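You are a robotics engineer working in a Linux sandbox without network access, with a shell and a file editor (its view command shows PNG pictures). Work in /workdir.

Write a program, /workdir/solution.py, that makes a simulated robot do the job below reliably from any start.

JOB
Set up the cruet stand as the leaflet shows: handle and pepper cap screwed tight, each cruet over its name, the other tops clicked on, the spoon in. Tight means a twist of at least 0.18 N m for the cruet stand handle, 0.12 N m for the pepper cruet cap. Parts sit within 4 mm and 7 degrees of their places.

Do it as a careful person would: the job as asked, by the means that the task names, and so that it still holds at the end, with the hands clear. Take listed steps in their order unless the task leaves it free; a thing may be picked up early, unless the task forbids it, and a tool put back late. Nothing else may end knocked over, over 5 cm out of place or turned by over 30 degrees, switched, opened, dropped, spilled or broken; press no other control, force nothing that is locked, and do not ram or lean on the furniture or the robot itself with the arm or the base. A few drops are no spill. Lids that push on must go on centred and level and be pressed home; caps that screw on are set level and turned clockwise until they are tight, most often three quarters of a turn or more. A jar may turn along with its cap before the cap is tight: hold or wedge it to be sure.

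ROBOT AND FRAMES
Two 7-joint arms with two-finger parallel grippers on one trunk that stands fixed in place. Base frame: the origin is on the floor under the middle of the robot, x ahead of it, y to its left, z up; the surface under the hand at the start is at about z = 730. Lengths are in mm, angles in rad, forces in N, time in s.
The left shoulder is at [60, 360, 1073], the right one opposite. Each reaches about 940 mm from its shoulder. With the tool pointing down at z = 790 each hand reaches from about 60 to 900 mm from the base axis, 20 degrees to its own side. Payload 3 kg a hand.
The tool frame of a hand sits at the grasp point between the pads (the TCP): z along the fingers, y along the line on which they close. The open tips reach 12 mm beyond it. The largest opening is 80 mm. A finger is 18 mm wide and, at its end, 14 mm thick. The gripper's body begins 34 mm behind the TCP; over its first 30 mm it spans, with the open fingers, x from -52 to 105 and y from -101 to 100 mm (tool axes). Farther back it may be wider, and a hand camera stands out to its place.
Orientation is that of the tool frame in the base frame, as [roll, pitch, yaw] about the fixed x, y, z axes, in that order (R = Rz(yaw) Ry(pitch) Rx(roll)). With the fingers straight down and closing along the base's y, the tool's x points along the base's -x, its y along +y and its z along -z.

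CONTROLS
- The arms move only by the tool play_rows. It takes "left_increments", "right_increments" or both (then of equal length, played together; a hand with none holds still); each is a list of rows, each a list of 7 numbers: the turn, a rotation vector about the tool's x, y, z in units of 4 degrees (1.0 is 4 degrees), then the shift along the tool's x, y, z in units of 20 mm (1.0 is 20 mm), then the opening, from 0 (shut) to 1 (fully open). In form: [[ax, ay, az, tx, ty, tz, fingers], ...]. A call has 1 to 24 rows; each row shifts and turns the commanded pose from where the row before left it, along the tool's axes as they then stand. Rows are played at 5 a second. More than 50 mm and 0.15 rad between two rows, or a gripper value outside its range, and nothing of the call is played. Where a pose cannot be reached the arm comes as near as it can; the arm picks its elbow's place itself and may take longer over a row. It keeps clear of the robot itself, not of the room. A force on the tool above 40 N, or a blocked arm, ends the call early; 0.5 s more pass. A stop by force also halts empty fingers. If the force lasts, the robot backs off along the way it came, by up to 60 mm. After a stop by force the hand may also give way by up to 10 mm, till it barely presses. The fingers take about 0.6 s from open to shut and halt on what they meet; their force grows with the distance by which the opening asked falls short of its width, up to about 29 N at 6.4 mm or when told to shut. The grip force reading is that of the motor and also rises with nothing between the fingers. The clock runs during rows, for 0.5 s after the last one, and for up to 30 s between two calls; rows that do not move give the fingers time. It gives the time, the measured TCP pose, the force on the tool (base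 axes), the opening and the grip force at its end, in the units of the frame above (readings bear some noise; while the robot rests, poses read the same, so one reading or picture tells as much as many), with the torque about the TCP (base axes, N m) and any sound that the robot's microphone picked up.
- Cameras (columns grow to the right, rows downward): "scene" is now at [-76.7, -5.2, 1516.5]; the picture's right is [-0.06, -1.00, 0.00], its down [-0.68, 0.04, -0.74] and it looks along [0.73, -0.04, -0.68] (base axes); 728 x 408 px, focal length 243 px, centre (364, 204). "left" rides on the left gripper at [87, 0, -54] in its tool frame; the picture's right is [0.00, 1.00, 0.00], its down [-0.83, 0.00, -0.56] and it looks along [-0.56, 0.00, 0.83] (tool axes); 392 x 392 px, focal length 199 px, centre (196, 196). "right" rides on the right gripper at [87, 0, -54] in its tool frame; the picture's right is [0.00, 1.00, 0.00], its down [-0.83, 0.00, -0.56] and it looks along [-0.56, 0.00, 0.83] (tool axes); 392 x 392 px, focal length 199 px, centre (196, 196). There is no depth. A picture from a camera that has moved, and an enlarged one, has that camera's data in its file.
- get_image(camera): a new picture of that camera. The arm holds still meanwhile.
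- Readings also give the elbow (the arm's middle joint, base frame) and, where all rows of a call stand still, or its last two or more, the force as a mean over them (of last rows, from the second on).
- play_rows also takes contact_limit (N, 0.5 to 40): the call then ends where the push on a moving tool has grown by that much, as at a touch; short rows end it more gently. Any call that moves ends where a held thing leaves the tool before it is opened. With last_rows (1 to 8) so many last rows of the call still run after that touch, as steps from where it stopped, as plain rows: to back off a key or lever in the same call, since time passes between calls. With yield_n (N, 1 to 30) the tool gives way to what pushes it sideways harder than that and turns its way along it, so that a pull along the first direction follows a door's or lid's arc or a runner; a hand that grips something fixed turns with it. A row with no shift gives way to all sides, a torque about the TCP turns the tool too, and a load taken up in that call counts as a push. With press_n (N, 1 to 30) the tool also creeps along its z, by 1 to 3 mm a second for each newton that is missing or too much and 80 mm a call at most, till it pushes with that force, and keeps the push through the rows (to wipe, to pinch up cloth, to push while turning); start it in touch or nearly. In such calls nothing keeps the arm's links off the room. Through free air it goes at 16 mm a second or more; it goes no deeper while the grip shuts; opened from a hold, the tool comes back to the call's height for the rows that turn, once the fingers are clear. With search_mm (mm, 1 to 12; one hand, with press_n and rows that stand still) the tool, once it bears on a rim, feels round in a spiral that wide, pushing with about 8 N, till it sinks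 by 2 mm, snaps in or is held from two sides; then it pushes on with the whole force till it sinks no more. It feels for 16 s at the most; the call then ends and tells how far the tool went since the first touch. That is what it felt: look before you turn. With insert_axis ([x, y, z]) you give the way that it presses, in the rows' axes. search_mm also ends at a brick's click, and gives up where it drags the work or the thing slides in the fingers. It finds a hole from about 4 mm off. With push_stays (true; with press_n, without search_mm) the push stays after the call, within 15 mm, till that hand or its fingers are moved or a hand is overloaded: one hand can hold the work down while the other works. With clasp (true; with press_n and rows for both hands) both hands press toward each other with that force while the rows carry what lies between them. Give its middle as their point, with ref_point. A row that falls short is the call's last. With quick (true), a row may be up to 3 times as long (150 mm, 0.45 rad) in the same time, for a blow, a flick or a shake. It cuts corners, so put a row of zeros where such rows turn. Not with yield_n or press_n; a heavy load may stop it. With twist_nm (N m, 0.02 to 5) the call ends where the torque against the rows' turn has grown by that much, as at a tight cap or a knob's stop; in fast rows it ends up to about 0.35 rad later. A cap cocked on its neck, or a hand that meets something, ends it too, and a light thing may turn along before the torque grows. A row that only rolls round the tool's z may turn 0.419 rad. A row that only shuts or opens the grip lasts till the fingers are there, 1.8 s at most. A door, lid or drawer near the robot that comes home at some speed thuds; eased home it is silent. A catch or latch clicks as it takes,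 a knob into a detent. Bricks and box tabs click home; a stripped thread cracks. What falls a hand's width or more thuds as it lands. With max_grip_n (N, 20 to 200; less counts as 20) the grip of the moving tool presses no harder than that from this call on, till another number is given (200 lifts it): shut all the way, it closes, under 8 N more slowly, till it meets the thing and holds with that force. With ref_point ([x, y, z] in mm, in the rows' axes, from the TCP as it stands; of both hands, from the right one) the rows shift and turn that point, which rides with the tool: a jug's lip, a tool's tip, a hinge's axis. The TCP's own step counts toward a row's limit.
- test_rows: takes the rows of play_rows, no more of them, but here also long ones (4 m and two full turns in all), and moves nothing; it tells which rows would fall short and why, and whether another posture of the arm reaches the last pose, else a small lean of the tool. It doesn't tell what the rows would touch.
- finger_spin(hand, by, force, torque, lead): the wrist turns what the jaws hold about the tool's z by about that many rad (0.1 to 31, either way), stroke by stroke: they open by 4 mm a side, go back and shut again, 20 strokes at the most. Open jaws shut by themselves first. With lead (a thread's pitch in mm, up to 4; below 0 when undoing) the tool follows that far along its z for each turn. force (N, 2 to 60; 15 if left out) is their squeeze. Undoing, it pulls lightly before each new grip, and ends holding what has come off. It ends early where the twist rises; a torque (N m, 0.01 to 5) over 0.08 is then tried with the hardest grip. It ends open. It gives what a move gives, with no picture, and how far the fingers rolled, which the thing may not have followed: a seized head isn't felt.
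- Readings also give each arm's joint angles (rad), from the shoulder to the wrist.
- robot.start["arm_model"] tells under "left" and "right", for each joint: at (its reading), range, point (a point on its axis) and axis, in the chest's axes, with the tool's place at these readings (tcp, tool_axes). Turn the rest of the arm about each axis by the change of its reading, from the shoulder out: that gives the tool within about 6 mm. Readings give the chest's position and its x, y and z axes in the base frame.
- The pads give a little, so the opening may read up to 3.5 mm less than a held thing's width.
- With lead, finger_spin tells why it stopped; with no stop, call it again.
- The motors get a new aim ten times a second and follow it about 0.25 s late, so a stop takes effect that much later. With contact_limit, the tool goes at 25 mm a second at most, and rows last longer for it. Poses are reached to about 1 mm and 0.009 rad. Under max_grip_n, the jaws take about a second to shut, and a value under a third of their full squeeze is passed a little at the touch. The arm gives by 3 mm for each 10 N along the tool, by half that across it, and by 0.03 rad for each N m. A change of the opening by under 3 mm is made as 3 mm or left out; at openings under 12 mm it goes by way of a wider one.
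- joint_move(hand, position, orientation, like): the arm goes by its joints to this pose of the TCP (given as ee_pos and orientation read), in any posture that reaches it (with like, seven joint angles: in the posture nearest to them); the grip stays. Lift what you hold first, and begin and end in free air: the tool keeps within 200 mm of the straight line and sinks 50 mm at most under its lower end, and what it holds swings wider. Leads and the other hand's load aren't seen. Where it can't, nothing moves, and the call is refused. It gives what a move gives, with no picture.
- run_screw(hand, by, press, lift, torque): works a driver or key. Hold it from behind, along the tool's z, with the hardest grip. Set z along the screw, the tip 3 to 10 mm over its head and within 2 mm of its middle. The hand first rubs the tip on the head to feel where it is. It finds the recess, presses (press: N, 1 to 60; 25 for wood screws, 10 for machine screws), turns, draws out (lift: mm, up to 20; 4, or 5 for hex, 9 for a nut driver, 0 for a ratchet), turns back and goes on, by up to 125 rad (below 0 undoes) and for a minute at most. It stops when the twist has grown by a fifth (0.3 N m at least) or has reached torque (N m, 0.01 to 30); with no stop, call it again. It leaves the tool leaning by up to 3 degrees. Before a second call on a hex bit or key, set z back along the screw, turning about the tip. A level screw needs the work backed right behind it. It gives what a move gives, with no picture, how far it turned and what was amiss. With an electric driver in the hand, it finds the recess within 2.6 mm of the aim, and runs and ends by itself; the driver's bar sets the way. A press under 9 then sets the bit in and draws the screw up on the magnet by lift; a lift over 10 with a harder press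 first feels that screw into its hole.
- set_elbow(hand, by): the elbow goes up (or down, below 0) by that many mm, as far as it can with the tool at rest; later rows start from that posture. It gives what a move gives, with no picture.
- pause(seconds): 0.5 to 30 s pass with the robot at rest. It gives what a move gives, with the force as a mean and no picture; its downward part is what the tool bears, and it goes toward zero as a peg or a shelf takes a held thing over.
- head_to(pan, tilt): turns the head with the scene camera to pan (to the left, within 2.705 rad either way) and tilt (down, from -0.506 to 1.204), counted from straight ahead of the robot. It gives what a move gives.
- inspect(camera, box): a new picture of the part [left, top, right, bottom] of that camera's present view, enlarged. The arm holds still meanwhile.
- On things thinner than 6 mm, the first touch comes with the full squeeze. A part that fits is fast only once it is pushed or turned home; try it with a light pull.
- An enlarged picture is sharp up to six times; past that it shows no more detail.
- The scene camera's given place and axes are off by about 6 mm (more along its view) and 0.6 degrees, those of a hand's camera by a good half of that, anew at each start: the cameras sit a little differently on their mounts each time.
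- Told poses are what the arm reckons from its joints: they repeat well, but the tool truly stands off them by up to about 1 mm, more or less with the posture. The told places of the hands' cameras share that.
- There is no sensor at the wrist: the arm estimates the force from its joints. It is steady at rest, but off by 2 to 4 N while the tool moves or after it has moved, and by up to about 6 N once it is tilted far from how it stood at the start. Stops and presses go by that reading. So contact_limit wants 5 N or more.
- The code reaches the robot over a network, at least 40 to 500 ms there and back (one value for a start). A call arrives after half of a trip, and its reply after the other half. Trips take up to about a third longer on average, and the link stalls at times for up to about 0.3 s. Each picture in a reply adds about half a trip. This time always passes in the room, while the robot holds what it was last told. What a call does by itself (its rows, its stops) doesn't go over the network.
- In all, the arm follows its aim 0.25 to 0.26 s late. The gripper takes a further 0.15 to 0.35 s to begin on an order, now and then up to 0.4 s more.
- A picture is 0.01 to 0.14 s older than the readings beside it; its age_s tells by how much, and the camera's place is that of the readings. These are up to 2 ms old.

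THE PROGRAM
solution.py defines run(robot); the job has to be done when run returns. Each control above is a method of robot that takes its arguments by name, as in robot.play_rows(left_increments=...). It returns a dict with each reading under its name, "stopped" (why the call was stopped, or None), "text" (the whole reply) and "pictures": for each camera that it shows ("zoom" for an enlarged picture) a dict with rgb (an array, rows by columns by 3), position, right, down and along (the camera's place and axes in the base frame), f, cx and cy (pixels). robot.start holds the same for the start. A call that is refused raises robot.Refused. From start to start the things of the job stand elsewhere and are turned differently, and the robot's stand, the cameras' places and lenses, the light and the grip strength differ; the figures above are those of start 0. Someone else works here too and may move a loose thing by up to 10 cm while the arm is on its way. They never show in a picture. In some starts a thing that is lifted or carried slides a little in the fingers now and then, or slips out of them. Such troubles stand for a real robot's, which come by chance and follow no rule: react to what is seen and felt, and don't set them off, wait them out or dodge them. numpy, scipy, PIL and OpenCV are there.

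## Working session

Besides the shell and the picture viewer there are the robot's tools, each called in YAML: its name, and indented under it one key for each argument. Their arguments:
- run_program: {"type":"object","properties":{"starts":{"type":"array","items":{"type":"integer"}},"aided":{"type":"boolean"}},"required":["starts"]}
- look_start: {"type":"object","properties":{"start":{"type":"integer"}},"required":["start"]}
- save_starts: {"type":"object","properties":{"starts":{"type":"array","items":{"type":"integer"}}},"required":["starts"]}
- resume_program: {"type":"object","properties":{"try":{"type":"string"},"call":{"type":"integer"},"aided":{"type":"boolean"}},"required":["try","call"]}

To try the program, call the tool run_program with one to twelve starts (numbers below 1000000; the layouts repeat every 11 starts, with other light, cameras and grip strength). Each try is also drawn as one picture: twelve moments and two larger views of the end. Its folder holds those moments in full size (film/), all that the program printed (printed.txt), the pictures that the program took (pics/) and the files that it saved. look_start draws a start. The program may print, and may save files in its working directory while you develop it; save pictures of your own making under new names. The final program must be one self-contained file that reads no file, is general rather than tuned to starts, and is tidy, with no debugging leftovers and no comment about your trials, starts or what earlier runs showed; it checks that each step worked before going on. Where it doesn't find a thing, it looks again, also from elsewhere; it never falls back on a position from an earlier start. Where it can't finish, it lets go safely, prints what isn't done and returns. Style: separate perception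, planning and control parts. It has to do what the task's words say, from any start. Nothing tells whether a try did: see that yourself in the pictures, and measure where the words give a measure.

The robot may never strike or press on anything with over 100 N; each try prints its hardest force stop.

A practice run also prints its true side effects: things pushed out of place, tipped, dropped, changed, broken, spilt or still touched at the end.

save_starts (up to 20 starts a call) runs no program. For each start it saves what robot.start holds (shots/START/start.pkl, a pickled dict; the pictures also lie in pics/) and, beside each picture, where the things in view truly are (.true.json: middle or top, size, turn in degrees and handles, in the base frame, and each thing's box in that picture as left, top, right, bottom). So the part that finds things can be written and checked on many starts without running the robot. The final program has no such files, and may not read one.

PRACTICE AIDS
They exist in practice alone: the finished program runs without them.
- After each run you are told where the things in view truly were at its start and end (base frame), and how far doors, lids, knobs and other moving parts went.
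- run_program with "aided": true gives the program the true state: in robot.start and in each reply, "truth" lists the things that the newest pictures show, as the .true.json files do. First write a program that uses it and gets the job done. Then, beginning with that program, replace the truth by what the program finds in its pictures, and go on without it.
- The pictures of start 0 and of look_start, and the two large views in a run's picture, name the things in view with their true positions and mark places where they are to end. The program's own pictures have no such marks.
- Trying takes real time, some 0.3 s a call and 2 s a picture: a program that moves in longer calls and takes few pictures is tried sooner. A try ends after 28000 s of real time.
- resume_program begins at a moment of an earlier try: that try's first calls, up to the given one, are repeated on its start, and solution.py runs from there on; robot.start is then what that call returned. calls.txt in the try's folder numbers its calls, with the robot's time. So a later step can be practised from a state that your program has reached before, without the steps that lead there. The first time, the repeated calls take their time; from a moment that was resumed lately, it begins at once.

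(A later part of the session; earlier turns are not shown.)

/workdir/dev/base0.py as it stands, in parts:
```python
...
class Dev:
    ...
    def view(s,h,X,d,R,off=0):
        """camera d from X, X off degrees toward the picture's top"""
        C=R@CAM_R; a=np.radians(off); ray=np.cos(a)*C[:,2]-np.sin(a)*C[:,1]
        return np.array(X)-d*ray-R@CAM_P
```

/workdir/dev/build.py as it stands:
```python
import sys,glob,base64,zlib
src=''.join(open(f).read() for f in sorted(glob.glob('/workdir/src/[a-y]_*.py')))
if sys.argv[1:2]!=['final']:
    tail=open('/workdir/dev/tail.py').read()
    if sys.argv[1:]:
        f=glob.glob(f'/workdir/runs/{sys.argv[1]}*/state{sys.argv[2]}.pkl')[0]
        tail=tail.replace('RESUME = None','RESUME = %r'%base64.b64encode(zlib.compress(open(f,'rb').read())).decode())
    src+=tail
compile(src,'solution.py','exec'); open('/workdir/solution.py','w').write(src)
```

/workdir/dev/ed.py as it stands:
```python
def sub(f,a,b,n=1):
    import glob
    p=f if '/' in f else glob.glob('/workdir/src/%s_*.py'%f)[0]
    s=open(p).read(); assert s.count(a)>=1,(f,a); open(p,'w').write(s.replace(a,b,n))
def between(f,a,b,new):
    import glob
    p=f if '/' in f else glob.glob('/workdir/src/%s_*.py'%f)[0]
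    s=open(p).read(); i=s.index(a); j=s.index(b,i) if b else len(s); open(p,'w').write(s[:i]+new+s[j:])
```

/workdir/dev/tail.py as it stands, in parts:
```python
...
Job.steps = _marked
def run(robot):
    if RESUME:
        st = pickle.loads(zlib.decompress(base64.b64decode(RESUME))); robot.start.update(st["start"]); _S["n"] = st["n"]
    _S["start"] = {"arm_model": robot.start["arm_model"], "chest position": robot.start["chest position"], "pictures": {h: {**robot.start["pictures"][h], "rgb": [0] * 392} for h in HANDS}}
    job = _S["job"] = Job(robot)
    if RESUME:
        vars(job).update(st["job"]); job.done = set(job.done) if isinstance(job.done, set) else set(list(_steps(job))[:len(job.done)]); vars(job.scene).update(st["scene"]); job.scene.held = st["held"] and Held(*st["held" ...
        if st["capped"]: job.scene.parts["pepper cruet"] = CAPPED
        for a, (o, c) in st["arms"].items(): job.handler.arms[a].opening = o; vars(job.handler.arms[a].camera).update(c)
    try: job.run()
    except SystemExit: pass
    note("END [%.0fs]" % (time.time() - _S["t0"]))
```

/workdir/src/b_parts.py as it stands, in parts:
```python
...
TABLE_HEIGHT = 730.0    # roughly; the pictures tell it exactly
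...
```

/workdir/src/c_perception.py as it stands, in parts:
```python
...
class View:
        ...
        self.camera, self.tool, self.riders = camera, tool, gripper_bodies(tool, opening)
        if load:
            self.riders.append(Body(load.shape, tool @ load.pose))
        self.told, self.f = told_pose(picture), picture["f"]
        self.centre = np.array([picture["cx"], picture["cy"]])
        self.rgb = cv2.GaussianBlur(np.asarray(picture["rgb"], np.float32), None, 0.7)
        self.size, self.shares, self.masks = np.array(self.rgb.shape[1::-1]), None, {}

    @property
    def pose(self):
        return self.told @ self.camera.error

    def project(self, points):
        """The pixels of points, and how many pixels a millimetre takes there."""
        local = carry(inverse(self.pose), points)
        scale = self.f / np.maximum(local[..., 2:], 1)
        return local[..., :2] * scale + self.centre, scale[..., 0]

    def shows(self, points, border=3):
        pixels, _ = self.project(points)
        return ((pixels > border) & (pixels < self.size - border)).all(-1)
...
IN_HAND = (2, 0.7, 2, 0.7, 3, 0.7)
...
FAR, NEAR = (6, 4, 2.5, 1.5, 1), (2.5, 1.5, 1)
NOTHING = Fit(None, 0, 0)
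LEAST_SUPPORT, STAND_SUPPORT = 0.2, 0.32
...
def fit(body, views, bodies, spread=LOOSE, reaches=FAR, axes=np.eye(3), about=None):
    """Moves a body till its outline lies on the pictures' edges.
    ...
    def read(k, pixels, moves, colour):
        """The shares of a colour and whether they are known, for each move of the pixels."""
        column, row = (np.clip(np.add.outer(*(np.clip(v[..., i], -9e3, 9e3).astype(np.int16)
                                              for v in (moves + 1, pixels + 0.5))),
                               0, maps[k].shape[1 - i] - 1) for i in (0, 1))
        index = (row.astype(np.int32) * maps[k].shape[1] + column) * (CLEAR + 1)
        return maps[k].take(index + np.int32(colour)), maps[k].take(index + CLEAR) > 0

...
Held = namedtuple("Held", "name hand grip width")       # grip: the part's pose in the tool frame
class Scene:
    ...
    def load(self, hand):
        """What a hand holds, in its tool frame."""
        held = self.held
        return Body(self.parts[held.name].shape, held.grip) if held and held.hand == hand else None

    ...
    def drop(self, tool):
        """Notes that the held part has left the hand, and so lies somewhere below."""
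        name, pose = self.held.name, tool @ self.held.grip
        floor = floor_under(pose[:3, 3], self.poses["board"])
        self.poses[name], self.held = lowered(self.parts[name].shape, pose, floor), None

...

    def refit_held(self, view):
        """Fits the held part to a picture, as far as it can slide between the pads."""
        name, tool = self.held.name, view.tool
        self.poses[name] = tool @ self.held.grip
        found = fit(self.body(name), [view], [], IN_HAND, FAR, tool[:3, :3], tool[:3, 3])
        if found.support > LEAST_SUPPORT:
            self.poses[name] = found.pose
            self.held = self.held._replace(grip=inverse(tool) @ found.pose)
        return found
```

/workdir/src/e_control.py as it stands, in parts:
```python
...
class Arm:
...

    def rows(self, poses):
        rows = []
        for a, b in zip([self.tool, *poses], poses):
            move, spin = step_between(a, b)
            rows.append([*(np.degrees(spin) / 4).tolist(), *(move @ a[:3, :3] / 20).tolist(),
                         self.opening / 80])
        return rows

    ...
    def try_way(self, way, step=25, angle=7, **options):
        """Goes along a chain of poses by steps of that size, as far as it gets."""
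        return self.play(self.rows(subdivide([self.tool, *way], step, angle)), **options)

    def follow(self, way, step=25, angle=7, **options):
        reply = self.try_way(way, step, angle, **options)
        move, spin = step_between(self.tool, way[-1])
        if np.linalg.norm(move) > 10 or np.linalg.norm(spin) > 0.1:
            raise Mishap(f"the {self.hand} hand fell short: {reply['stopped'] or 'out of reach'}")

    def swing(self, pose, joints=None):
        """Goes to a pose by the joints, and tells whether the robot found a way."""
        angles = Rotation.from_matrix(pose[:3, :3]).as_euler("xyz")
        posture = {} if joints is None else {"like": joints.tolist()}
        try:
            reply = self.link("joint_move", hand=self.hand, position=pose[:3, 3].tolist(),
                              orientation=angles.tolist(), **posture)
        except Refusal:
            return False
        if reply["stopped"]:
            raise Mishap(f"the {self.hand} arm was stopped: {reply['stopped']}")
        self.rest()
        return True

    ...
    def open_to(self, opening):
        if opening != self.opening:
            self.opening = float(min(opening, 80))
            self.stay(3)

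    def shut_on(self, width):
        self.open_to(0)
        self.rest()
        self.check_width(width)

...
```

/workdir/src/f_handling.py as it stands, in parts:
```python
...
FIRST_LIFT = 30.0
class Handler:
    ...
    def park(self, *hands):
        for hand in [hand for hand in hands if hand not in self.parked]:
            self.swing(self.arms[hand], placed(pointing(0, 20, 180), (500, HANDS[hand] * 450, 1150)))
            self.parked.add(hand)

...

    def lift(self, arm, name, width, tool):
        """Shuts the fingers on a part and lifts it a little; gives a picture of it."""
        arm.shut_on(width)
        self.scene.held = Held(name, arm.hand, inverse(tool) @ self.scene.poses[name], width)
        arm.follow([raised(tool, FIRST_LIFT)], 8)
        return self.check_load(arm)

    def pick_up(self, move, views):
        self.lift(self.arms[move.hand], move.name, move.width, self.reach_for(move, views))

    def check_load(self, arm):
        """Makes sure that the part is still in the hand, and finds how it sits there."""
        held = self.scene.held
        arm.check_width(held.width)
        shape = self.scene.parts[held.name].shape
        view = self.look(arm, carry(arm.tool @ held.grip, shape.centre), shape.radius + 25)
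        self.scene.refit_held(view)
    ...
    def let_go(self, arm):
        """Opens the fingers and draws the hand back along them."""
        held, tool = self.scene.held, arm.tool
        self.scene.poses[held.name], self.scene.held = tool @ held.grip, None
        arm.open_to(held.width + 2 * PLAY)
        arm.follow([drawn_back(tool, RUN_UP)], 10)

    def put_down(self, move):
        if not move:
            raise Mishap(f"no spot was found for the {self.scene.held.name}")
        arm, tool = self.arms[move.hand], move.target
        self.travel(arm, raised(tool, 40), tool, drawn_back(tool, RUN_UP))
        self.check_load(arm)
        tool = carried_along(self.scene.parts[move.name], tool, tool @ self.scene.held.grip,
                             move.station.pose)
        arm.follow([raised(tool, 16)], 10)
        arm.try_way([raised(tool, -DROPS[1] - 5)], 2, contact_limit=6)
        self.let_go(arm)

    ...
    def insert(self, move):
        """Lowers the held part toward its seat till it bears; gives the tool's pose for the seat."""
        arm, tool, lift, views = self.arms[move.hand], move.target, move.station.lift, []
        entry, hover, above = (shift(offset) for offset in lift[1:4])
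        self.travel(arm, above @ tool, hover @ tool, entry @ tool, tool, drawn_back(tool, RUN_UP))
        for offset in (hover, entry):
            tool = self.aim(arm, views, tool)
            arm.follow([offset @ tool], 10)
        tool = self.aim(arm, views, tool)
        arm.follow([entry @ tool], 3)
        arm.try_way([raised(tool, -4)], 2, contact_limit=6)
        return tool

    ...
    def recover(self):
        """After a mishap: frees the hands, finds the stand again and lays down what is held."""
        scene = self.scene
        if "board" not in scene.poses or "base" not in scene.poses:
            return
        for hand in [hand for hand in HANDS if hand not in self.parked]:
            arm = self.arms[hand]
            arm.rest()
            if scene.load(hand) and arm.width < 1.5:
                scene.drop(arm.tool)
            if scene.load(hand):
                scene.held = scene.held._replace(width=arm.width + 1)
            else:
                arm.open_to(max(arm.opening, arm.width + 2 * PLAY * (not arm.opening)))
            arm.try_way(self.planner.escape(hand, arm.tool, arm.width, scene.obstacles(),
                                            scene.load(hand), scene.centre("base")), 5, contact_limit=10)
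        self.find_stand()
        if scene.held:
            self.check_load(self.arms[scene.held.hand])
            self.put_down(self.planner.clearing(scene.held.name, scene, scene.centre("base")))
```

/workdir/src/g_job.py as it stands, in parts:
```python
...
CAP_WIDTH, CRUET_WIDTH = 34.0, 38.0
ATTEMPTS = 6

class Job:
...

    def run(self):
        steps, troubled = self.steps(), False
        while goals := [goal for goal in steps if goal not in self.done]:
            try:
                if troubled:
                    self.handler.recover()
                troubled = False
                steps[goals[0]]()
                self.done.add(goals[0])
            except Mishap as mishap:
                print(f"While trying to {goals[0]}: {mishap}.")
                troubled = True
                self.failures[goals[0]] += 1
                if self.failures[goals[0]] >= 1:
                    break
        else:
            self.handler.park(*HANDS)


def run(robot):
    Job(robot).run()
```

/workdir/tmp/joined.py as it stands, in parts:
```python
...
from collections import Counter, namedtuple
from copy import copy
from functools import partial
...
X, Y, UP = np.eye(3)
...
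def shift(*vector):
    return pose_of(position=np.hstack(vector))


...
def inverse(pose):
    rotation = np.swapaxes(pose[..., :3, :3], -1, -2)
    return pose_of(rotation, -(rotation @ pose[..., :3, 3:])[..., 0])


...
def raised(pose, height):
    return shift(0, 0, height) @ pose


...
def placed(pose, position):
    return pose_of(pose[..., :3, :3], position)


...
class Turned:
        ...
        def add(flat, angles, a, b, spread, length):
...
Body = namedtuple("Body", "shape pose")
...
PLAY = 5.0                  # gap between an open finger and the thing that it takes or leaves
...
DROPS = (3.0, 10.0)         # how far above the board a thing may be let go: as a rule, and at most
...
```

View /workdir/runs/029_start0/film.png

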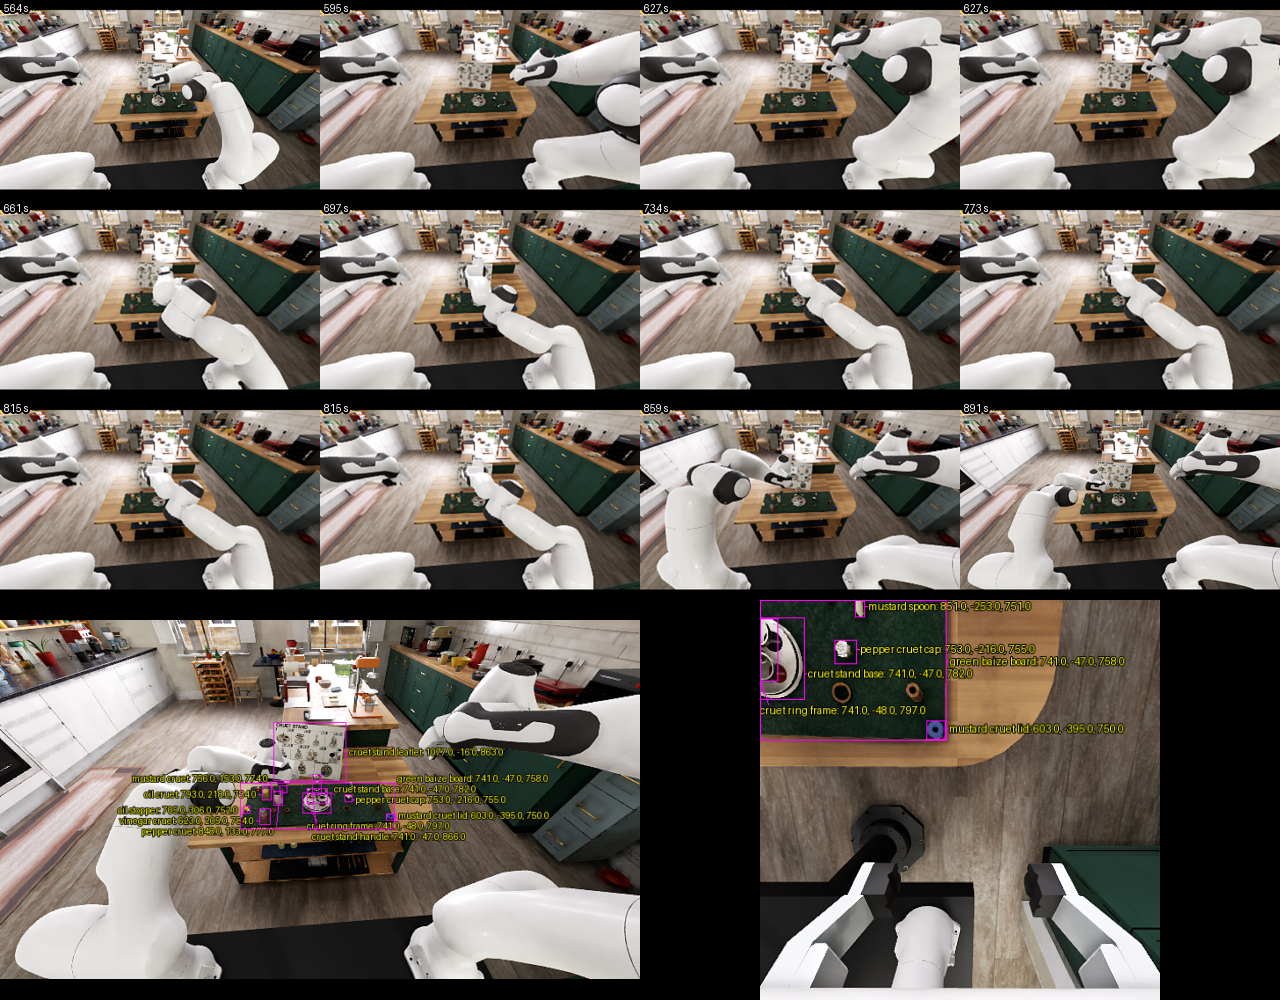

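```bash
cd /workdir && sed -n '/reach_for pepper/,$p' runs/029*/log.txt | cut -c1-200; ls runs/029*/pics | tail -6; tail -5 runs/029*/calls.txt | cut -c1-250; python - <<'E'
import pickle
v=pickle.load(open('/workdir/runs/029_start0/views.pkl','rb'))
for x in v[-3:]:
    print(x['n'], x['poses']['pepper cruet'].round(1)[:3], x['truth'].get('pepper cruet'))
E
```

```text
reach_for pepper cruet left [855.1 130.9 787.6] az-14 l20 r180 -> [ 627.3 -275.1  790.6] az-45 l20 r180 [170s]
    468 play_ l 3  [ 767.8  209.9 1002.4] az0 l32 r180 F [-0.5 -0.4 -2.6] Mz -0.15 w 48.8 q [ 1.9 -0.4  0.3 -2.6]  
    470 play_ l 8  [838.5 135.1 919.8] az-15 l20 r180 F [-2.5  0.8 -0.5] Mz -0.06 w 48.8 q [ 1.3 -0.2  0.7 -3. ]  
    471 play_ l 1  [839.4 134.9 920.1] az-13 l20 r180 F [-2.3  1.7 -0.7] Mz -0.04 w 48.8 q [ 1.3 -0.3  0.7 -3. ]  
    look 473 pic 6
   refit pepper cruet True s0.43 err [ 0.9 -0.3 -0.9] t0/0 y-29/117@0
    474 play_ l 4  [838.5 134.8 834.6] az-14 l20 r180 F [-1.7 -0.6 -2.3] Mz -0.07 w 48.8 q [ 1.3 -0.3  0.5 -3. ]  
    look 476 pic 7
   refit pepper cruet True s0.43 err [ 0.8 -0.4 -0.9] t0/0 y-29/117@0
    477 play_ l 9 {'contact_limit': 8} [851.5 131.4 795.7] az-15 l20 r180 F [-0.9 -1.2 -2.2] Mz -0.01 w 48.8 q [ 1.1 -0.3  0.6 -3. ]  
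    478 play_ l 3 {'contact_limit': 8} [855.  131.4 786.7] az-15 l20 r180 F [-1.3 -1.5 -1. ] Mz -0.05 w 48.8 q [ 1.1 -0.3  0.6 -3. ]  
    479 play_ l 3  [855.1 131.5 786.8] az-15 l20 r180 F [-1.1 -1.2 -1.4] Mz -0.04 w 37.2 q [ 1.1 -0.3  0.6 -3. ]  
    481 play_ l 4  [854.8 130.4 818. ] az-15 l20 r180 F [-2.4  0.4  0.5] Mz -0.28 w 26.0 q [ 1.1 -0.3  0.6 -3. ]  
!!!!! MISHAP the left grip is 26 mm wide instead of 38
END [179s]
520_zoom.json
520_zoom.png
526_zoom.json
526_zoom.png
529_zoom.json
529_zoom.png
477 885.2 s play_rows
478 886.6 s play_rows
479 888.4 s play_rows
480 889.6 s pause
481 891.3 s play_rows
467 [[ 1.000e+00 -1.000e-01  0.000e+00  8.561e+02]
 [ 1.000e-01  1.000e+00 -0.000e+00  1.306e+02]
 [-0.000e+00  0.000e+00  1.000e+00  7.411e+02]] {'name': 'pepper cruet', 'centre': [855.0, 131.0, 777.0], 'size': [38.0, 38.0, 70.0], 'yaw': 117.0, 'tilt': 0, 'foot_top_z': [742.0, 812.0]}
473 [[ 9.000e-01  5.000e-01  0.000e+00  8.561e+02]
 [-5.000e-01  9.000e-01 -0.000e+00  1.306e+02]
 [-0.000e+00 -0.000e+00  1.000e+00  7.411e+02]] {'name': 'pepper cruet', 'centre': [855.0, 131.0, 777.0], 'size': [38.0, 38.0, 70.0], 'yaw': 117.0, 'tilt': 0, 'foot_top_z': [742.0, 812.0]}
476 [[ 9.000e-01  5.000e-01  0.000e+00  8.559e+02]
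 [-5.000e-01  9.000e-01 -0.000e+00  1.307e+02]
 [-0.000e+00  0.000e+00  1.000e+00  7.411e+02]] {'name': 'pepper cruet', 'centre': [855.0, 131.0, 777.0], 'size': [38.0, 38.0, 70.0], 'yaw': 117.0, 'tilt': 0, 'foot_top_z': [742.0, 812.0]}
```

```bash
cd /workdir && python - <<'E'
exec(open('dev/ed.py').read())
between('f','    def lift(self, arm, name, width, tool):','    def pick_up(','''    def lift(self, arm, name, width, tool):
        """Shuts the fingers on a part and lifts it a little; gives a picture of it."""
        scene = self.scene
        arm.shut_on(width)
        scene.held = Held(name, arm.hand, inverse(tool) @ scene.poses[name], width)
        try:
            arm.follow([raised(tool, FIRST_LIFT)], 8)
            return self.check_load(arm)
        except Mishap:
            if not arm.empty:
                arm.feel(tool)
            arm.open_to(max(width, arm.width) + 2 * PLAY)
            scene.drop(tool)
            raise

''')
sub('f','''        arm.follow([raised(tool, 16)], 10)
        arm.try_way([raised(tool, -DROPS[1] - 5)], 2, contact_limit=6)
        self.let_go(arm)''','''        arm.try_way([raised(tool, 12)], 5, contact_limit=8)
        arm.feel(raised(tool, -DROPS[1] - 5))
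        if arm.tool[2, 3] > tool[2, 3] + 3:
            arm.feel(raised(tool, -DROPS[1] - 5))
        self.let_go(arm)''')
sub('f','arm.try_way([raised(tool, -4)], 2, contact_limit=6)','arm.feel(raised(tool, -4))')
sub('f','if scene.load(hand) and arm.width < 1.5:','if scene.load(hand) and arm.empty:')
sub('e','''    def rows(self, poses):''','''    @property
    def empty(self):
        return self.width < 1.5

    def rows(self, poses):''')
sub('e','''    def swing(self, pose, joints=None):''','''    def feel(self, pose):
        """Creeps toward a pose till the tool bears on something."""
        self.try_way([pose], 2, contact_limit=6)

    def swing(self, pose, joints=None):''')
between('c','    def refit_held(self, view):',None,'''    def refit_held(self, view):
        """Fits the held part to a picture, as far as it can slide between the pads."""
        name, tool = self.held.name, view.tool
        self.poses[name] = tool @ self.held.grip
        shape, down, best = self.parts[name].shape, -UP + tool[2, 1] * tool[:3, 1], NOTHING
        for slide in range(0, 40, 8):
            found = fit(Body(shape, shift(slide * down) @ self.poses[name]), [view], [], IN_HAND, FAR,
                        tool[:3, :3], tool[:3, 3])
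            if found.support > max(LEAST_SUPPORT, 1.3 * best.support):
                best = found
            if best.support > 0.8 * self.supports.get(name, 0.4):
                break
        if best.support:
            self.poses[name] = best.pose
            self.held = self.held._replace(grip=inverse(tool) @ best.pose)
        return best
''')
between('g','    def run(self):','def run(robot):','''    def run(self):
        steps, troubled = self.steps(), False
        while goals := [goal for goal in steps if goal not in self.done]:
            goal = goals[0]
            if self.failures[goal] >= ATTEMPTS or self.failures.total() >= 4 * ATTEMPTS:
                print("Not done:", "; ".join(goals))
                break
            try:
                if troubled:
                    self.handler.recover()
                troubled = False
                steps[goal]()
                self.done.add(goal)
            except Mishap as mishap:
                print(f"While trying to {goal}: {mishap}.")
                troubled = True
                self.failures[goal] += 1
        self.handler.retire()


''')
sub('g','ATTEMPTS = 6','ATTEMPTS = 3')
s=open('src/f_handling.py').read()
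s=s.rstrip('\n')+'''

    def retire(self):
        """Sets down whatever is still held, and takes both hands out of the way."""
        for hand, arm in self.arms.items():
            with suppress(Mishap):
                if self.scene.load(hand):
                    arm.feel(placed(arm.tool, arm.tool[:3, 3] * (1, 1, 0) + TABLE_HEIGHT * UP))
                    self.let_go(arm)
            with suppress(Mishap):
                self.park(hand)
'''
open('src/f_handling.py','w').write(s)
sub('a','from copy import copy','from contextlib import suppress\nfrom copy import copy')
E
python --version; grep -h refit_held runs/02[5-8]*/log.txt | cut -c1-150 | head -20; python dev/build.py 029 445
```

```text
Python 3.13.15
   refit_held pepper cruet s0.40 seen 318 err [ 1.7 -0.5  1.1] t1/0 y-152/130@0 in tool [-21.5  -0.3  39.9] lean 30.6
   refit_held pepper cruet s0.42 seen 310 err [ 1.  -1.1  0.9] t1/0 y-165/117@0 in tool [-21.6  -1.   39.5] lean 30.5
   refit_held mustard cruet s0.65 seen 235 err [-0.7 -0.4 -0.4] t0/0 y0/8@0 in tool [-35.9  -0.5  46.6] lean 39.4
   refit_held mustard cruet s0.75 seen 235 err [0.2 0.1 0.3] t1/0 y-15/-8@0 in tool [-36.   -0.6  46.4] lean 39.6
   refit_held vinegar stopper s0.82 seen 74 err [ 0.7  0.2 -1. ] t92/91 y172/1@0 in tool [-23.3   0.9   4.3] lean 100.7
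   refit_held vinegar stopper s0.83 seen 71 err [ 0.7 -0.8 -1.5] t91/91 y91/-84@0 in tool [-22.8  -0.    4.9] lean 100.8
   refit_held frame s0.59 seen 811 err [ 0.1 -0.5 -1. ] t1/1 y-2/88@0 in tool [-0.7 -0.3 23.9] lean 0.1
   refit_held frame s0.65 seen 407 err [ 1.1 -0.7 -1.7] t1/0 y89/179@0 in tool [-1.7 -0.3 24.4] lean 1.5
   refit_held frame s0.57 seen 696 err [ 0.3 -0.8 -1.5] t2/1 y89/179@0 in tool [-0.6 -0.4 23.9] lean -0.2
   refit_held frame s0.56 seen 765 err [ 1.1 -1.4 -1.4] t0/1 y89/179@0 in tool [-0.7 -0.3 24. ] lean -0.2
   refit_held handle s0.48 seen 137 err [-0.4 -1.5 -0.7] t92/92 y37/36@0 in tool [ 9.7 -0.5 15.2] lean -59.7
   refit_held handle s0.46 seen 136 err [-0.3 -1.2 -1.5] t93/92 y37/36@0 in tool [ 9.3 -0.7 14. ] lean -60.9
   refit_held handle s0.24 seen 89 err [2.7 0.6 2. ] t0/1 y124/131@0 in tool [ 8.8 -0.7 14. ] lean -60.9
   refit_held handle s0.22 seen 99 err [2.8 0.3 2.7] t0/1 y124/132@0 in tool [ 8.4 -0.7 14. ] lean -60.8
   refit_held handle s0.45 seen 167 err [-0.3 -2.   0.1] t90/92 y37/37@0 in tool [33.6 -0.6 31.3] lean -58.0
   refit_held handle s0.27 seen 102 err [ 0.6 -0.5  2.2] t1/2 y124/131@0 in tool [34.1 -0.4 30.9] lean -59.0
   refit_held handle s0.27 seen 107 err [ 0.4 -0.1  1.5] t0/2 y124/131@0 in tool [34.2 -0.4 30.8] lean -59.2
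   refit_held handle s0.26 seen 98 err [ 0.5 -0.1  2.3] t0/2 y124/131@0 in tool [34.  -0.7 30.8] lean -58.7
```

resume_program:
  try: "029_start0"
  call: 445
  aided: true

```text
start 0: the program ran to its end; ended at 1070 s after 133 calls; force stops 0; side effects: cr pepper top is still touched; cr pepper top does not stay where it was left; cr pepper does not stay where it was left; picture: runs/030_start0/film.png
truly, at the start (base frame, mm): cruet stand base middle [741.0, -47.0, 782.0], turned -91.0 degrees; cruet ring frame middle [839.0, -381.0, 752.0], turned 88.0 degrees; oil cruet middle [793.0, 218.0, 784.0], turned -1.0 degrees; vinegar cruet middle [622.0, 205.0, 784.0], turned -77.0 degrees; pepper cruet middle [873.0, 84.0, 777.0], turned 131.0 degrees; mustard cruet middle [870.0, -26.0, 774.0], turned 7.0 degrees; mustard spoon middle [851.0, -253.0, 751.0], turned -92.0 degrees; cruet stand handle middle [665.0, -277.0, 749.0], turned 36.0 degrees; oil stopper middle [705.0, 306.0, 752.0], turned 164.0 degrees; vinegar stopper middle [765.0, 67.0, 752.0], turned -2.0 degrees; pepper cruet cap middle [753.0, -216.0, 755.0], turned 173.0 degrees; mustard cruet lid middle [603.0, -395.0, 750.0], turned -141.0 degrees; green baize board middle [741.0, -47.0, 758.0], turned -91.0 degrees
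truly, at the end (base frame, mm): cruet stand base middle [741.0, -47.0, 782.0], turned -93.0 degrees; cruet ring frame middle [741.0, -48.0, 797.0], turned 178.0 degrees; oil cruet middle [793.0, 218.0, 784.0], turned -1.0 degrees; vinegar cruet middle [623.0, 205.0, 784.0], turned -77.0 degrees; pepper cruet middle [513.0, -444.0, 1115.0], turned 70.0 degrees; mustard cruet middle [756.0, 153.0, 774.0], turned -8.0 degrees; mustard spoon middle [851.0, -253.0, 751.0], turned -92.0 degrees; cruet stand handle middle [741.0, -47.0, 866.0], turned 97.0 degrees; oil stopper middle [705.0, 306.0, 752.0], turned 164.0 degrees; pepper cruet cap middle [498.0, -444.0, 1156.0], turned 164.0 degrees; mustard cruet lid middle [603.0, -395.0, 750.0], turned -141.0 degrees
pepper cap short 3.4
While trying to set the cap on: the pepper cruet is no longer where it was.
While trying to set the cap on: the right hand fell short: out of reach.
While trying to set the cap on: the right hand fell short: out of reach.
Not done: set the cap on; start the cap; tighten the cap; mount the oil cruet; mount the vinegar cruet; mount the pepper cruet; mount the mustard cruet; mount the oil stopper; mount the vinegar stopper; mount the mustard lid; mount the spoon; check the stand
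```

```bash
cd /workdir && grep -v '^    look' runs/030*/log.txt | sed -n '/reach_for pepper cruet/,$p' | cut -c1-235 | sed 's/ q \[[^]]*\]//' | tail -n +8 | head -130
```

```text
    477 play_ l 9 {'contact_limit': 8} [852.4 131.6 795.9] az-14 l20 r180 F [-1.5 -0.6 -0.5] Mz -0.07 w 48.8  
    478 play_ l 3 {'contact_limit': 8} [854.7 130.5 786.5] az-15 l20 r180 F [-2.7 -0.2  0.5] Mz -0.08 w 48.8  
    479 play_ l 3  [854.7 130.6 786.3] az-15 l20 r180 F [-2.5 -0.3  0.3] Mz -0.04 w 37.2  
    481 play_ l 4  [854.8 131.4 817.7] az-15 l20 r180 F [-2.8 -0.2 -2. ] Mz -0.08 w 37.2  
   refit_held pepper cruet s0.39 seen 307 err [ 1.2 -0.8  0.9] t1/0 y0/117@0 in tool [-14.2  -0.1  41.4] lean 20.9
put_down pepper cruet left [854.8 131.3 817.7] az-15 l20 r180 -> [ 626.7 -274.9  787.8] az-45 l21 r180 [136s]
    485 play_ l 24  [ 663.3 -211.   997.8] az-39 l21 r180 F [-2.1  0.2 -1.7] Mz -0.06 w 37.2  
    486 play_ l 10  [ 627.9 -275.5  828.4] az-44 l21 r180 F [-0.5 -0.2 -0.5] Mz -0.1 w 37.2  
   refit_held pepper cruet s0.40 seen 319 err [ 1.8 -2.5  0.2] t3/1 y-30/87@0 in tool [-14.1  -0.4  41.4] lean 24.2
    489 play_ l 6 {'contact_limit': 8} [ 624.1 -273.9  799.8] az-45 l24 r180 F [ 1.2  0.1 -2.4] Mz -0.12 w 37.2  
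    490 play_ l 14 {'contact_limit': 6} [ 625.1 -273.7  787.3] az-44 l24 r180 F [ 0.1  0.8 -1.4] Mz -0.16 w 37.2 stopped in row 10 (left hand): the force on the tool changed by as much as was asked; the commande
let_go [144s]
    491 play_ l 3  [ 625.1 -273.7  787.3] az-44 l24 r180 F [ 0.5  0.5 -1.7] Mz -0.17 w 48.0  
    492 play_ l 5  [ 609.7 -258.8  832.9] az-44 l24 r180 F [ 0.3  1.6 -0.9] Mz 0.02 w 48.0  
study pepper cruet [145s]
    493 play_ l 17  [ 569.   -29.4 1099.5] az-44 l24 r180 F [-1.2  1.3 -1.9] Mz -0.18 w 48.0  
    494 joint l 0  [ 501.   449.5 1150.1] az-0 l20 r180 F [-1.1  0.9 -2.8] Mz -0.07 w 48.0  
    497 play_ r 10  [ 538.7 -355.  1004.4] az-0 l32 r180 F [-2.6 -2.  -0.1] Mz 0.06 w 62.0  
    501 play_ r 9  [ 539.5 -197.2 1005.5] az0 l32 r180 F [-0.8 -1.2  1.1] Mz -0.01 w 62.0  
   find pepper cruet True s0.38 err [ 1.2 -1.2 -0.9] t0/0 y-178/87@0
study pepper cap [156s]
    505 play_ r 8  [ 665.6 -136.8  979.7] az-0 l32 r180 F [ 1.2  0.  -0.6] Mz -0.17 w 62.0  
    509 play_ r 9  [ 664.9 -295.3  980.5] az0 l32 r180 F [-1.2  0.1 -0.7] Mz -0.05 w 62.0  
   find pepper cap True s0.49 err [ 1.3 -0.5 -0.9] t0/0 y-126/173@0
reach_for pepper cap right [ 754.3 -216.4  757.1] az-171 l0 r0 -> [ 629.2 -276.2  823.1] az-178 l0 r0 [168s]
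    512 play_ r 3  [ 664.8 -295.3  980.4] az0 l32 r180 F [-1.1  0.1 -0.5] Mz -0.06 w 44.0  
    514 play_ r 8  [ 754.2 -216.5  891.8] az-171 l0 r0 F [-0.1 -0.1 -0.7] Mz -0.1 w 44.0  
    515 play_ r 1  [ 754.  -216.5  892.7] az-170 l0 r0 F [-0.8  0.2  0. ] Mz -0.12 w 44.0  
   refit pepper cap True s0.42 err [ 0.5 -0.6 -0.9] t0/0 y-126/173@0
    518 play_ r 4  [ 755.3 -215.5  807.6] az-171 l0 r0 F [-0.3 -0.7  1. ] Mz -0.03 w 44.0  
   refit pepper cap True s0.41 err [-0.2 -0.3 -0.9] t0/0 y-126/173@0
    521 play_ r 10 {'contact_limit': 8} [ 752.7 -216.5  764.6] az-171 l0 r0 F [ 0.9 -0.8 -0.3] Mz -0.04 w 44.0  
    522 play_ r 2 {'contact_limit': 8} [ 752.8 -216.   757. ] az-171 l0 r0 F [-0.7 -1.   1.3] Mz 0.07 w 44.0  
    523 play_ r 3  [ 752.8 -216.1  756.9] az-171 l0 r0 F [-0.6 -1.   1.4] Mz 0.07 w 32.8  
    525 play_ r 4  [ 752.8 -216.6  786.6] az-171 l0 r0 F [-0.7 -1.  -0.5] Mz -0.06 w 32.8  
   refit_held pepper cap s0.49 seen 138 err [-0.9 -0.1 -0.1] t0/0 y-126/173@0 in tool [-0.7 -0.7 14.7] lean 0.1
insert pepper cap right [ 752.9 -216.6  786.6] az-171 l0 r0 -> [ 630.1 -276.6  821.8] az-162 l0 r0 [178s]
    529 play_ r 10  [ 616.4 -304.1  875.6] az-163 l0 r0 F [ 0.6 -1.3  0.3] Mz -0.1 w 32.8  
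   refit_held pepper cap s0.51 seen 24 err [-0.9 -0.4 -0.5] t0/0 y-118/-179@0 in tool [-0.2 -0.7 15. ] lean -0.3
   track 1 views s0.36 seen 331 moved [-0.7  0.3  0.3] y-178.2
   track 1 views s0.37 seen 331 moved [-0.1  0.  -0. ] y-178.2
   track_host pepper cruet True err [ 0.5 -0.9 -0.6] t0/0 y-178/87@0
    532 play_ r 4  [ 616.  -302.6  842.8] az-163 l0 r0 F [ 1.2 -0.7  0.6] Mz 0.07 w 32.8  
   refit_held pepper cap s0.43 seen 87 err [-1.5 -0.   0.3] t1/0 y-118/-179@0 in tool [ 0.1 -0.8 14.6] lean -1.4
   track 1 views s0.37 seen 339 moved [ 1.9 -0.3  1. ] y-178.2
   track 2 views s0.36 seen 669 moved [0.2 0.  0.6] y-178.2
   track_host pepper cruet True err [ 2.7 -1.1  1. ] t0/0 y-178/87@0
    535 play_ r 4  [ 630.7 -277.   832.9] az-162 l1 r0 F [-0.3 -1.5 -0.3] Mz -0.1 w 32.8  
   refit_held pepper cap s0.41 seen 134 err [-1.2 -0.6  0.7] t1/1 y-118/-179@0 in tool [-0.1 -0.9 14.3] lean -1.8
   track 1 views s0.38 seen 286 moved [-0.8  0.5 -2.7] y-178.2
   track 3 views s0.36 seen 949 moved [ 0.5 -0.3  1.5] y-178.2
   track_host pepper cruet True err [ 2.4 -0.9 -0.2] t0/0 y-178/87@0
    538 play_ r 1  [ 631.7 -276.   832. ] az-162 l2 r0 F [ 0.  -1.1  0. ] Mz -0.01 w 32.8  
    539 play_ r 7 {'contact_limit': 6} [ 631.2 -276.5  825.5] az-163 l2 r0 F [ 1.6 -2.4 -1.3] Mz -0.09 w 32.8 stopped in row 6 (right hand): the force on the tool changed by as much as was asked; the commanded p
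    540 play_ r 2  [ 631.3 -276.1  834.6] az-163 l2 r0 F [ 0.4 -0.7 -2.5] Mz -0.21 w 32.8  
insert pepper cap right [ 752.9 -216.6  786.6] az-171 l0 r0 -> [ 630.1 -276.6  821.8] az-162 l0 r0 [187s]
    542 play_ r 5  [ 616.8 -304.2  877. ] az-162 l0 r0 F [ 0.6 -0.8 -1.2] Mz -0.09 w 32.8  
   refit_held pepper cap s0.68 seen 14 err [-0.5 -0.5  0.2] t2/0 y-118/-178@0 in tool [ 0.4 -0.8 14.7] lean -1.9
   track 1 views s0.11 seen 328 moved [ 2.1  1.1 -0.8] y-178.2
   track_host pepper cruet False err [ 13.4  27.1 -54.2] t0/0 y-178/88@0
!!!!! MISHAP the pepper cruet is no longer where it was
recover [189s]
    546 play_ r 18 {'contact_limit': 10} [ 617.4 -304.2  967.1] az-162 l0 r0 F [-0.5  0.2 -2.7] Mz -0.2 w 32.8  
find_stand [193s]
    548 play_ r 10  [ 650.4 -125.4 1008.5] az0 l32 r180 F [-0.3 -1.5 -0.5] Mz -0.01 w 32.8  
    552 play_ r 9  [ 652.1   30.9 1008.1] az-0 l32 r180 F [ 0.1 -1.4 -1.1] Mz -0.05 w 32.8  
   find_stand True err [ 1.  -1.4  1. ] t0/0 y-3/-93@0
   refit_held pepper cap s0.39 seen 164 err [ 0.3 -0.5  0.2] t33/32 y-130/162@0 in tool [ 0.8 -1.  14. ] lean -1.7
put_down pepper cap right [ 652.4   31.6 1007.8] az-1 l32 r180 -> [636.2 133.3 758.1] az-119 l2 r0 [217s]
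    558 play_ r 12  [640.5 134.3 814.7] az-119 l1 r0 F [ 1.8 -5.1 24.7] Mz 0.02 w 33.6  
recover [220s]
    560 play_ r 18 {'contact_limit': 10} [638.4 133.5 889.2] az-119 l1 r0 F [-0.3 -1.  -2.1] Mz -0.09 w 33.2  
find_stand [223s]
    562 play_ r 12  [ 651.5   30.6 1008.6] az-0 l32 r180 F [-0.4  0.  -1.5] Mz -0.15 w 33.2  
    566 play_ r 9  [ 652.4 -126.7 1010.3] az0 l32 r180 F [ 0.5  1.  -1.2] Mz -0.23 w 33.2  
   find_stand True err [ 0.8 -1.4  1. ] t0/0 y-3/-93@0
   refit_held pepper cap s0.24 seen 161 err [ 4.5  0.2 -5.8] t35/27 y-130/163@0 in tool [ 1.7 -1.  13.5] lean -3.0
put_down pepper cap right [ 652.4 -126.7 1010.1] az0 l32 r180 -> [634.2 134.1 757.6] az138 l3 r0 [246s]
    572 play_ r 16  [639.9 133.5 813.2] az135 l2 r0 F [ 0.8 -8.2 26.1] Mz -0.12 w 33.2  
    573 play_ r 24 {'contact_limit': 6} [639.7 134.2 813.4] az135 l3 r0 F [ 1.  -1.3  1.3] Mz -0.13 w 32.8 stopped in row 3 (right hand): the force on the tool changed by as much as was asked; the commanded pose
let_go [250s]
    574 play_ r 3  [640.5 134.1 813. ] az135 l2 r0 F [ 1.3 -1.9  1. ] Mz -0.13 w 44.0  
    575 play_ r 6  [641.2 131.8 863. ] az135 l3 r0 F [-0.1  0.8 -2.7] Mz -0.04 w 44.0  
    576 play_ r 13  [ 570.2   31.5 1100.6] az135 l3 r0 F [ 0.4 -0.9 -0.1] Mz -0.1 w 44.0  
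    577 joint r 0  [ 500.1 -449.9 1149.6] az-0 l20 r180 F [ 0.4  0.2 -1.4] Mz -0.11 w 44.0  
END [255s]
```

```bash
cd /workdir && python - <<'E'
import pickle
v=pickle.load(open('/workdir/runs/030_start0/views.pkl','rb'))
for x in v:
    if x['n']>525:
        t=x['truth']; print(x['n'], x['tool'][:3,3].round(1), [(k[:18],t[k]['centre'],t[k]['tilt'],t[k]['yaw']) for k in t if 'pepper' in k])
E
grep -l -i "cap" runs/0[01]*/printed.txt runs/02[0-4]*/printed.txt | tr '\n' ' '
```

```text
527 [ 752.9 -216.6  786.6] [('pepper cruet', [628.0, -275.0, 777.0], 0, 87.0), ('pepper cruet cap', [753.0, -216.0, 785.0], 0, 173.0)]
531 [ 616.6 -303.9  875.5] [('pepper cruet', [628.0, -275.0, 777.0], 0, 87.0), ('pepper cruet cap', [617.0, -303.0, 874.0], 0, -179.0)]
534 [ 615.9 -302.7  842.9] [('pepper cruet', [628.0, -275.0, 777.0], 0, 87.0), ('pepper cruet cap', [617.0, -302.0, 841.0], 0, -179.0)]
537 [ 630.6 -277.2  833. ] [('pepper cruet', [628.0, -275.0, 777.0], 0, 87.0), ('pepper cruet cap', [631.0, -276.0, 831.0], 1, -179.0)]
544 [ 616.8 -304.1  876.9] [('pepper cruet', [617.0, -303.0, 831.0], 0, 88.0), ('pepper cruet cap', [617.0, -303.0, 875.0], 0, -178.0)]
550 [ 650.5 -125.6 1008.5] [('pepper cruet', [675.0, -124.0, 970.0], 32, 73.0), ('pepper cruet cap', [652.0, -125.0, 1007.0], 32, 161.0)]
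554 [ 652.4   31.6 1007.8] [('pepper cruet', [676.0, 33.0, 969.0], 32, 73.0), ('pepper cruet cap', [653.0, 33.0, 1007.0], 32, 162.0)]
556 [ 652.4   31.6 1007.8] [('pepper cruet', [676.0, 33.0, 969.0], 32, 73.0), ('pepper cruet cap', [653.0, 33.0, 1007.0], 32, 162.0)]
564 [ 651.3   30.4 1008.7] [('pepper cruet', [667.0, 30.0, 976.0], 27, 70.0), ('pepper cruet cap', [647.0, 31.0, 1015.0], 27, 163.0)]
568 [ 652.4 -126.7 1010.1] [('pepper cruet', [669.0, -127.0, 977.0], 27, 70.0), ('pepper cruet cap', [649.0, -126.0, 1016.0], 27, 163.0)]
570 [ 652.4 -126.7 1010.1] [('pepper cruet', [669.0, -127.0, 977.0], 27, 70.0), ('pepper cruet cap', [649.0, -126.0, 1016.0], 27, 163.0)]
runs/004_start0/printed.txt runs/004_start1/printed.txt runs/004_start10/printed.txt runs/004_start2/printed.txt runs/004_start3/printed.txt runs/004_start4/printed.txt runs/004_start5/printed.txt runs/004_start6/printed.txt runs/004_start7/printed.txt runs/004_start8/printed.txt runs/004_start9/printed.txt runs/022_start22/printed.txt 
```

```bash
cd /workdir && S=420 C=3 python dev/ov.py 030 531,534,537,544,550,557 2>&1 | tail -3
```

```text
    v=Lg[n]; w=view_of(v); s=scene_of(v); nx=scene_of(Lg[ks[min(ks.index(n)+1,len(ks)-1)]])
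      ~~^^^
KeyError: 557
```

```bash
cd /workdir && S=640 C=3 python dev/ov.py 030 531,534,537 2>&1 | tail -3
```

```text
(no output)
```

View /workdir/tmp/a.png

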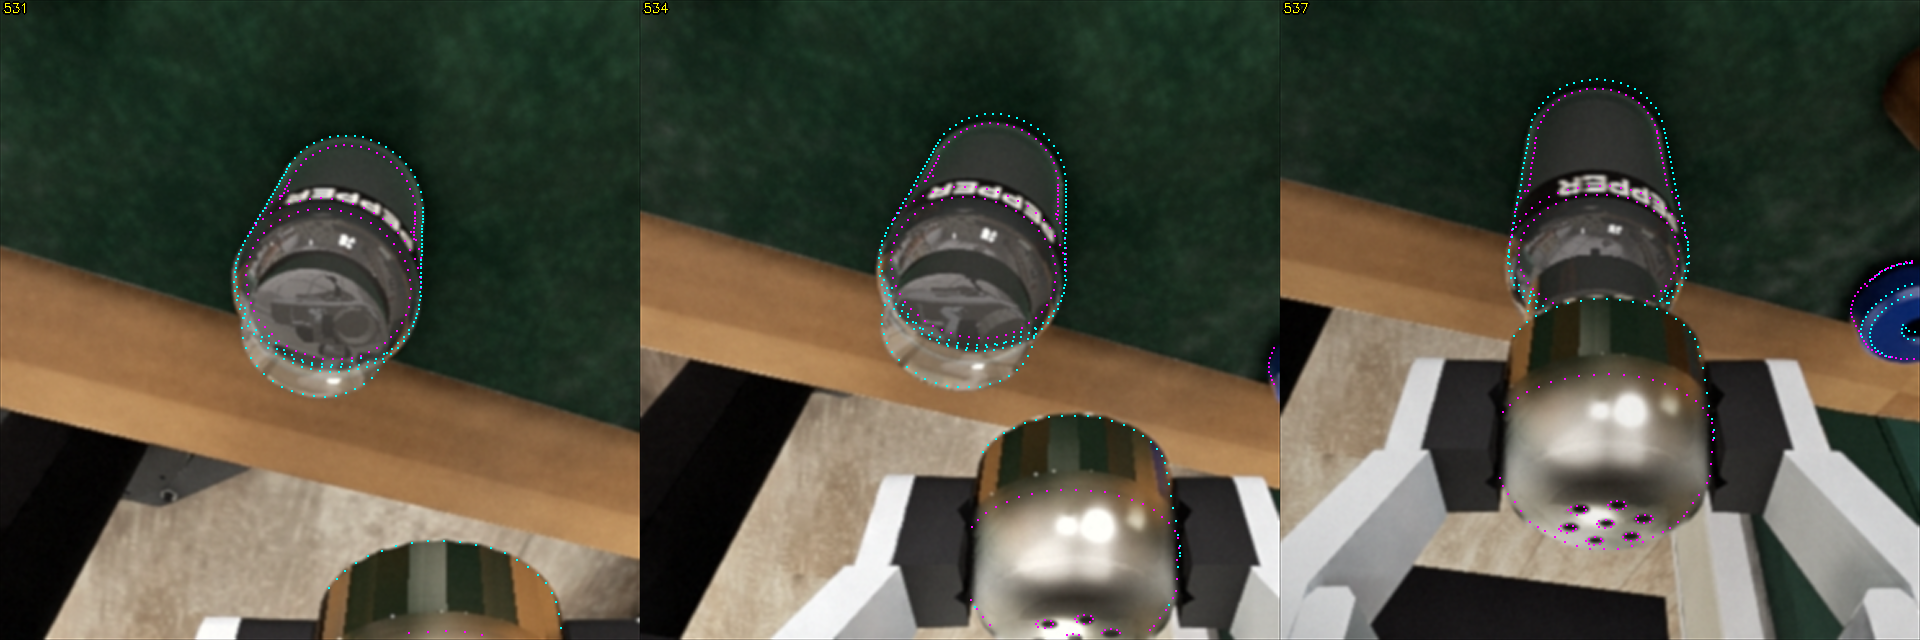

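```bash
cd /workdir && grep -E '^    (37[7-9]|38[0-1]|419|42[0-6]) ' runs/029*/log.txt | cut -c1-150; cat dev/ov.py | head -40; cat > tmp/t15.py <<'E'
import sys; sys.argv=['x']
src=open('dev/ov.py').read().split("if __name__")[0]
E
```

```text
    377 play_ r 4 {'press_n': 10} [741.  -48.3 920.7] az124 l0 r0 F [-2.6 -0.1  9.6] Mz -0.13 w 7.6 q [ 1.2  0.9  1.3 -2.1]  
    378 play_ r 24 {'press_n': 10, 'twist_nm': 0.3} [740.3 -46.7 919.8] az-50 l0 r0 F [-2.4 -0.7  9.5] Mz 0.04 w 7.6 q [1.2 1.2 1.4 0.9]  
    379 play_ r 3  [740.2 -46.8 919.8] az-50 l0 r0 F [-1.3 -1.3  0.8] Mz 0.02 w 62.0 q [1.2 1.2 1.4 0.9]  
    380 play_ r 9  [741.2 -48.1 914.7] az130 l0 r0 F [-0.6 -1.5  0.1] Mz -0.02 w 62.0 q [ 1.2  0.9  1.3 -2.2]  
    381 play_ r 1 {'contact_limit': 8} [740.8 -47.2 920.2] az130 l0 r0 F [ 0.1 -1.  -0.1] Mz -0.08 w 62.0 q [ 1.2  0.9  1.3 -2.2]  
    419 play_ r 4 {'press_n': 10} [741.9 -48.7 919.2] az130 l1 r0 F [-0.8 -2.1 10. ] Mz -0.01 w 7.6 q [ 1.2  0.9  1.3 -2.2]  
    420 play_ r 3 {'press_n': 10, 'twist_nm': 0.3} [741.6 -48.8 919. ] az109 l0 r0 F [-4.9 -1.5 10.8] Mz 0.14 w 7.6 q [ 1.2  1.   1.3 -1.9]  
    421 play_ r 3  [741.6 -48.8 919. ] az109 l0 r0 F [-0.8  0.6  0. ] Mz -0.02 w 62.0 q [ 1.2  1.   1.3 -1.9]  
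    422 play_ r 1  [741.6 -48.8 919. ] az109 l0 r0 F [-0.8  0.6  0. ] Mz -0.02 w 62.0 q [ 1.2  1.   1.3 -1.9]  
    423 play_ r 1 {'contact_limit': 8} [741.  -47.2 914.2] az109 l0 r0 F [ 0.5 -0.2  0.1] Mz -0.05 w 62.0 q [ 1.2  1.   1.3 -1.9]  
    424 play_ r 3  [741.  -47.1 913.9] az109 l0 r0 F [ 0.2 -0.3  0.2] Mz 0.04 w 7.6 q [ 1.2  1.   1.3 -1.9]  
    426 play_ r 4 {'press_n': 15} [741.1 -47.  913.9] az108 l0 r0 F [-3.7 -1.7 14.4] Mz 0.1 w 7.6 q [ 1.2  1.   1.3 -1.9]  
# ov.py RUN n[,n..] [radius name] : overlays of logged looks with the poses known at the next look
import sys; sys.path.insert(0,'dev'); from lib import *
g=load(); globals().update(g)
from PIL import Image
def logged(run):
    d=glob.glob(f'/workdir/runs/{run}*')[0]; V=pickle.load(open(d+'/views.pkl','rb')); fs=sorted(glob.glob(d+'/pics/*zoom.png'))[-len(V):]
    return {v['n']:{**v,'file':f} for v,f in zip(V,fs)}
def scene_of(v):
    s=Scene(); s.poses=dict(v['poses']); s.held=v['held'] and Held(*v['held']); s.on_stand=list(v['on'])
    if v['capped']: s.parts['pepper cruet']=CAPPED
    return s
def view_of(v):
    c=Camera.__new__(Camera); c.error,c.gain,c.mount=v['error'],v['gain'],v['mount']; s=scene_of(v)
    return View(c,{**v['pic'],'rgb':np.array(Image.open(v['file']).convert('RGB'))},v['tool'],v['width'],s.load(v['hand']))
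if __name__=='sol' and sys.argv[0].endswith('ov.py'):
    Lg=logged(sys.argv[1]); ims=[]; ks=sorted(Lg)
    for n in map(int,sys.argv[2].split(',')):
        v=Lg[n]; w=view_of(v); s=scene_of(v); nx=scene_of(Lg[ks[min(ks.index(n)+1,len(ks)-1)]])
        if (nx.held and nx.held.name)==(s.held and s.held.name) and nx.parts==s.parts: s=nx
        B=[s.body(k) for k in s.poses if k not in ('board','leaflet',s.held and s.held.name)]
        if s.held: B.append(Body(s.parts[s.held.name].shape,w.tool@s.held.grip)); w.riders=w.riders[:3]
        ims.append(label(overlay(g,w,B,size=int(os.environ.get('S',392)),others=B),str(n)))
    sheet(ims,int(os.environ.get('C',min(len(ims),3))))
```

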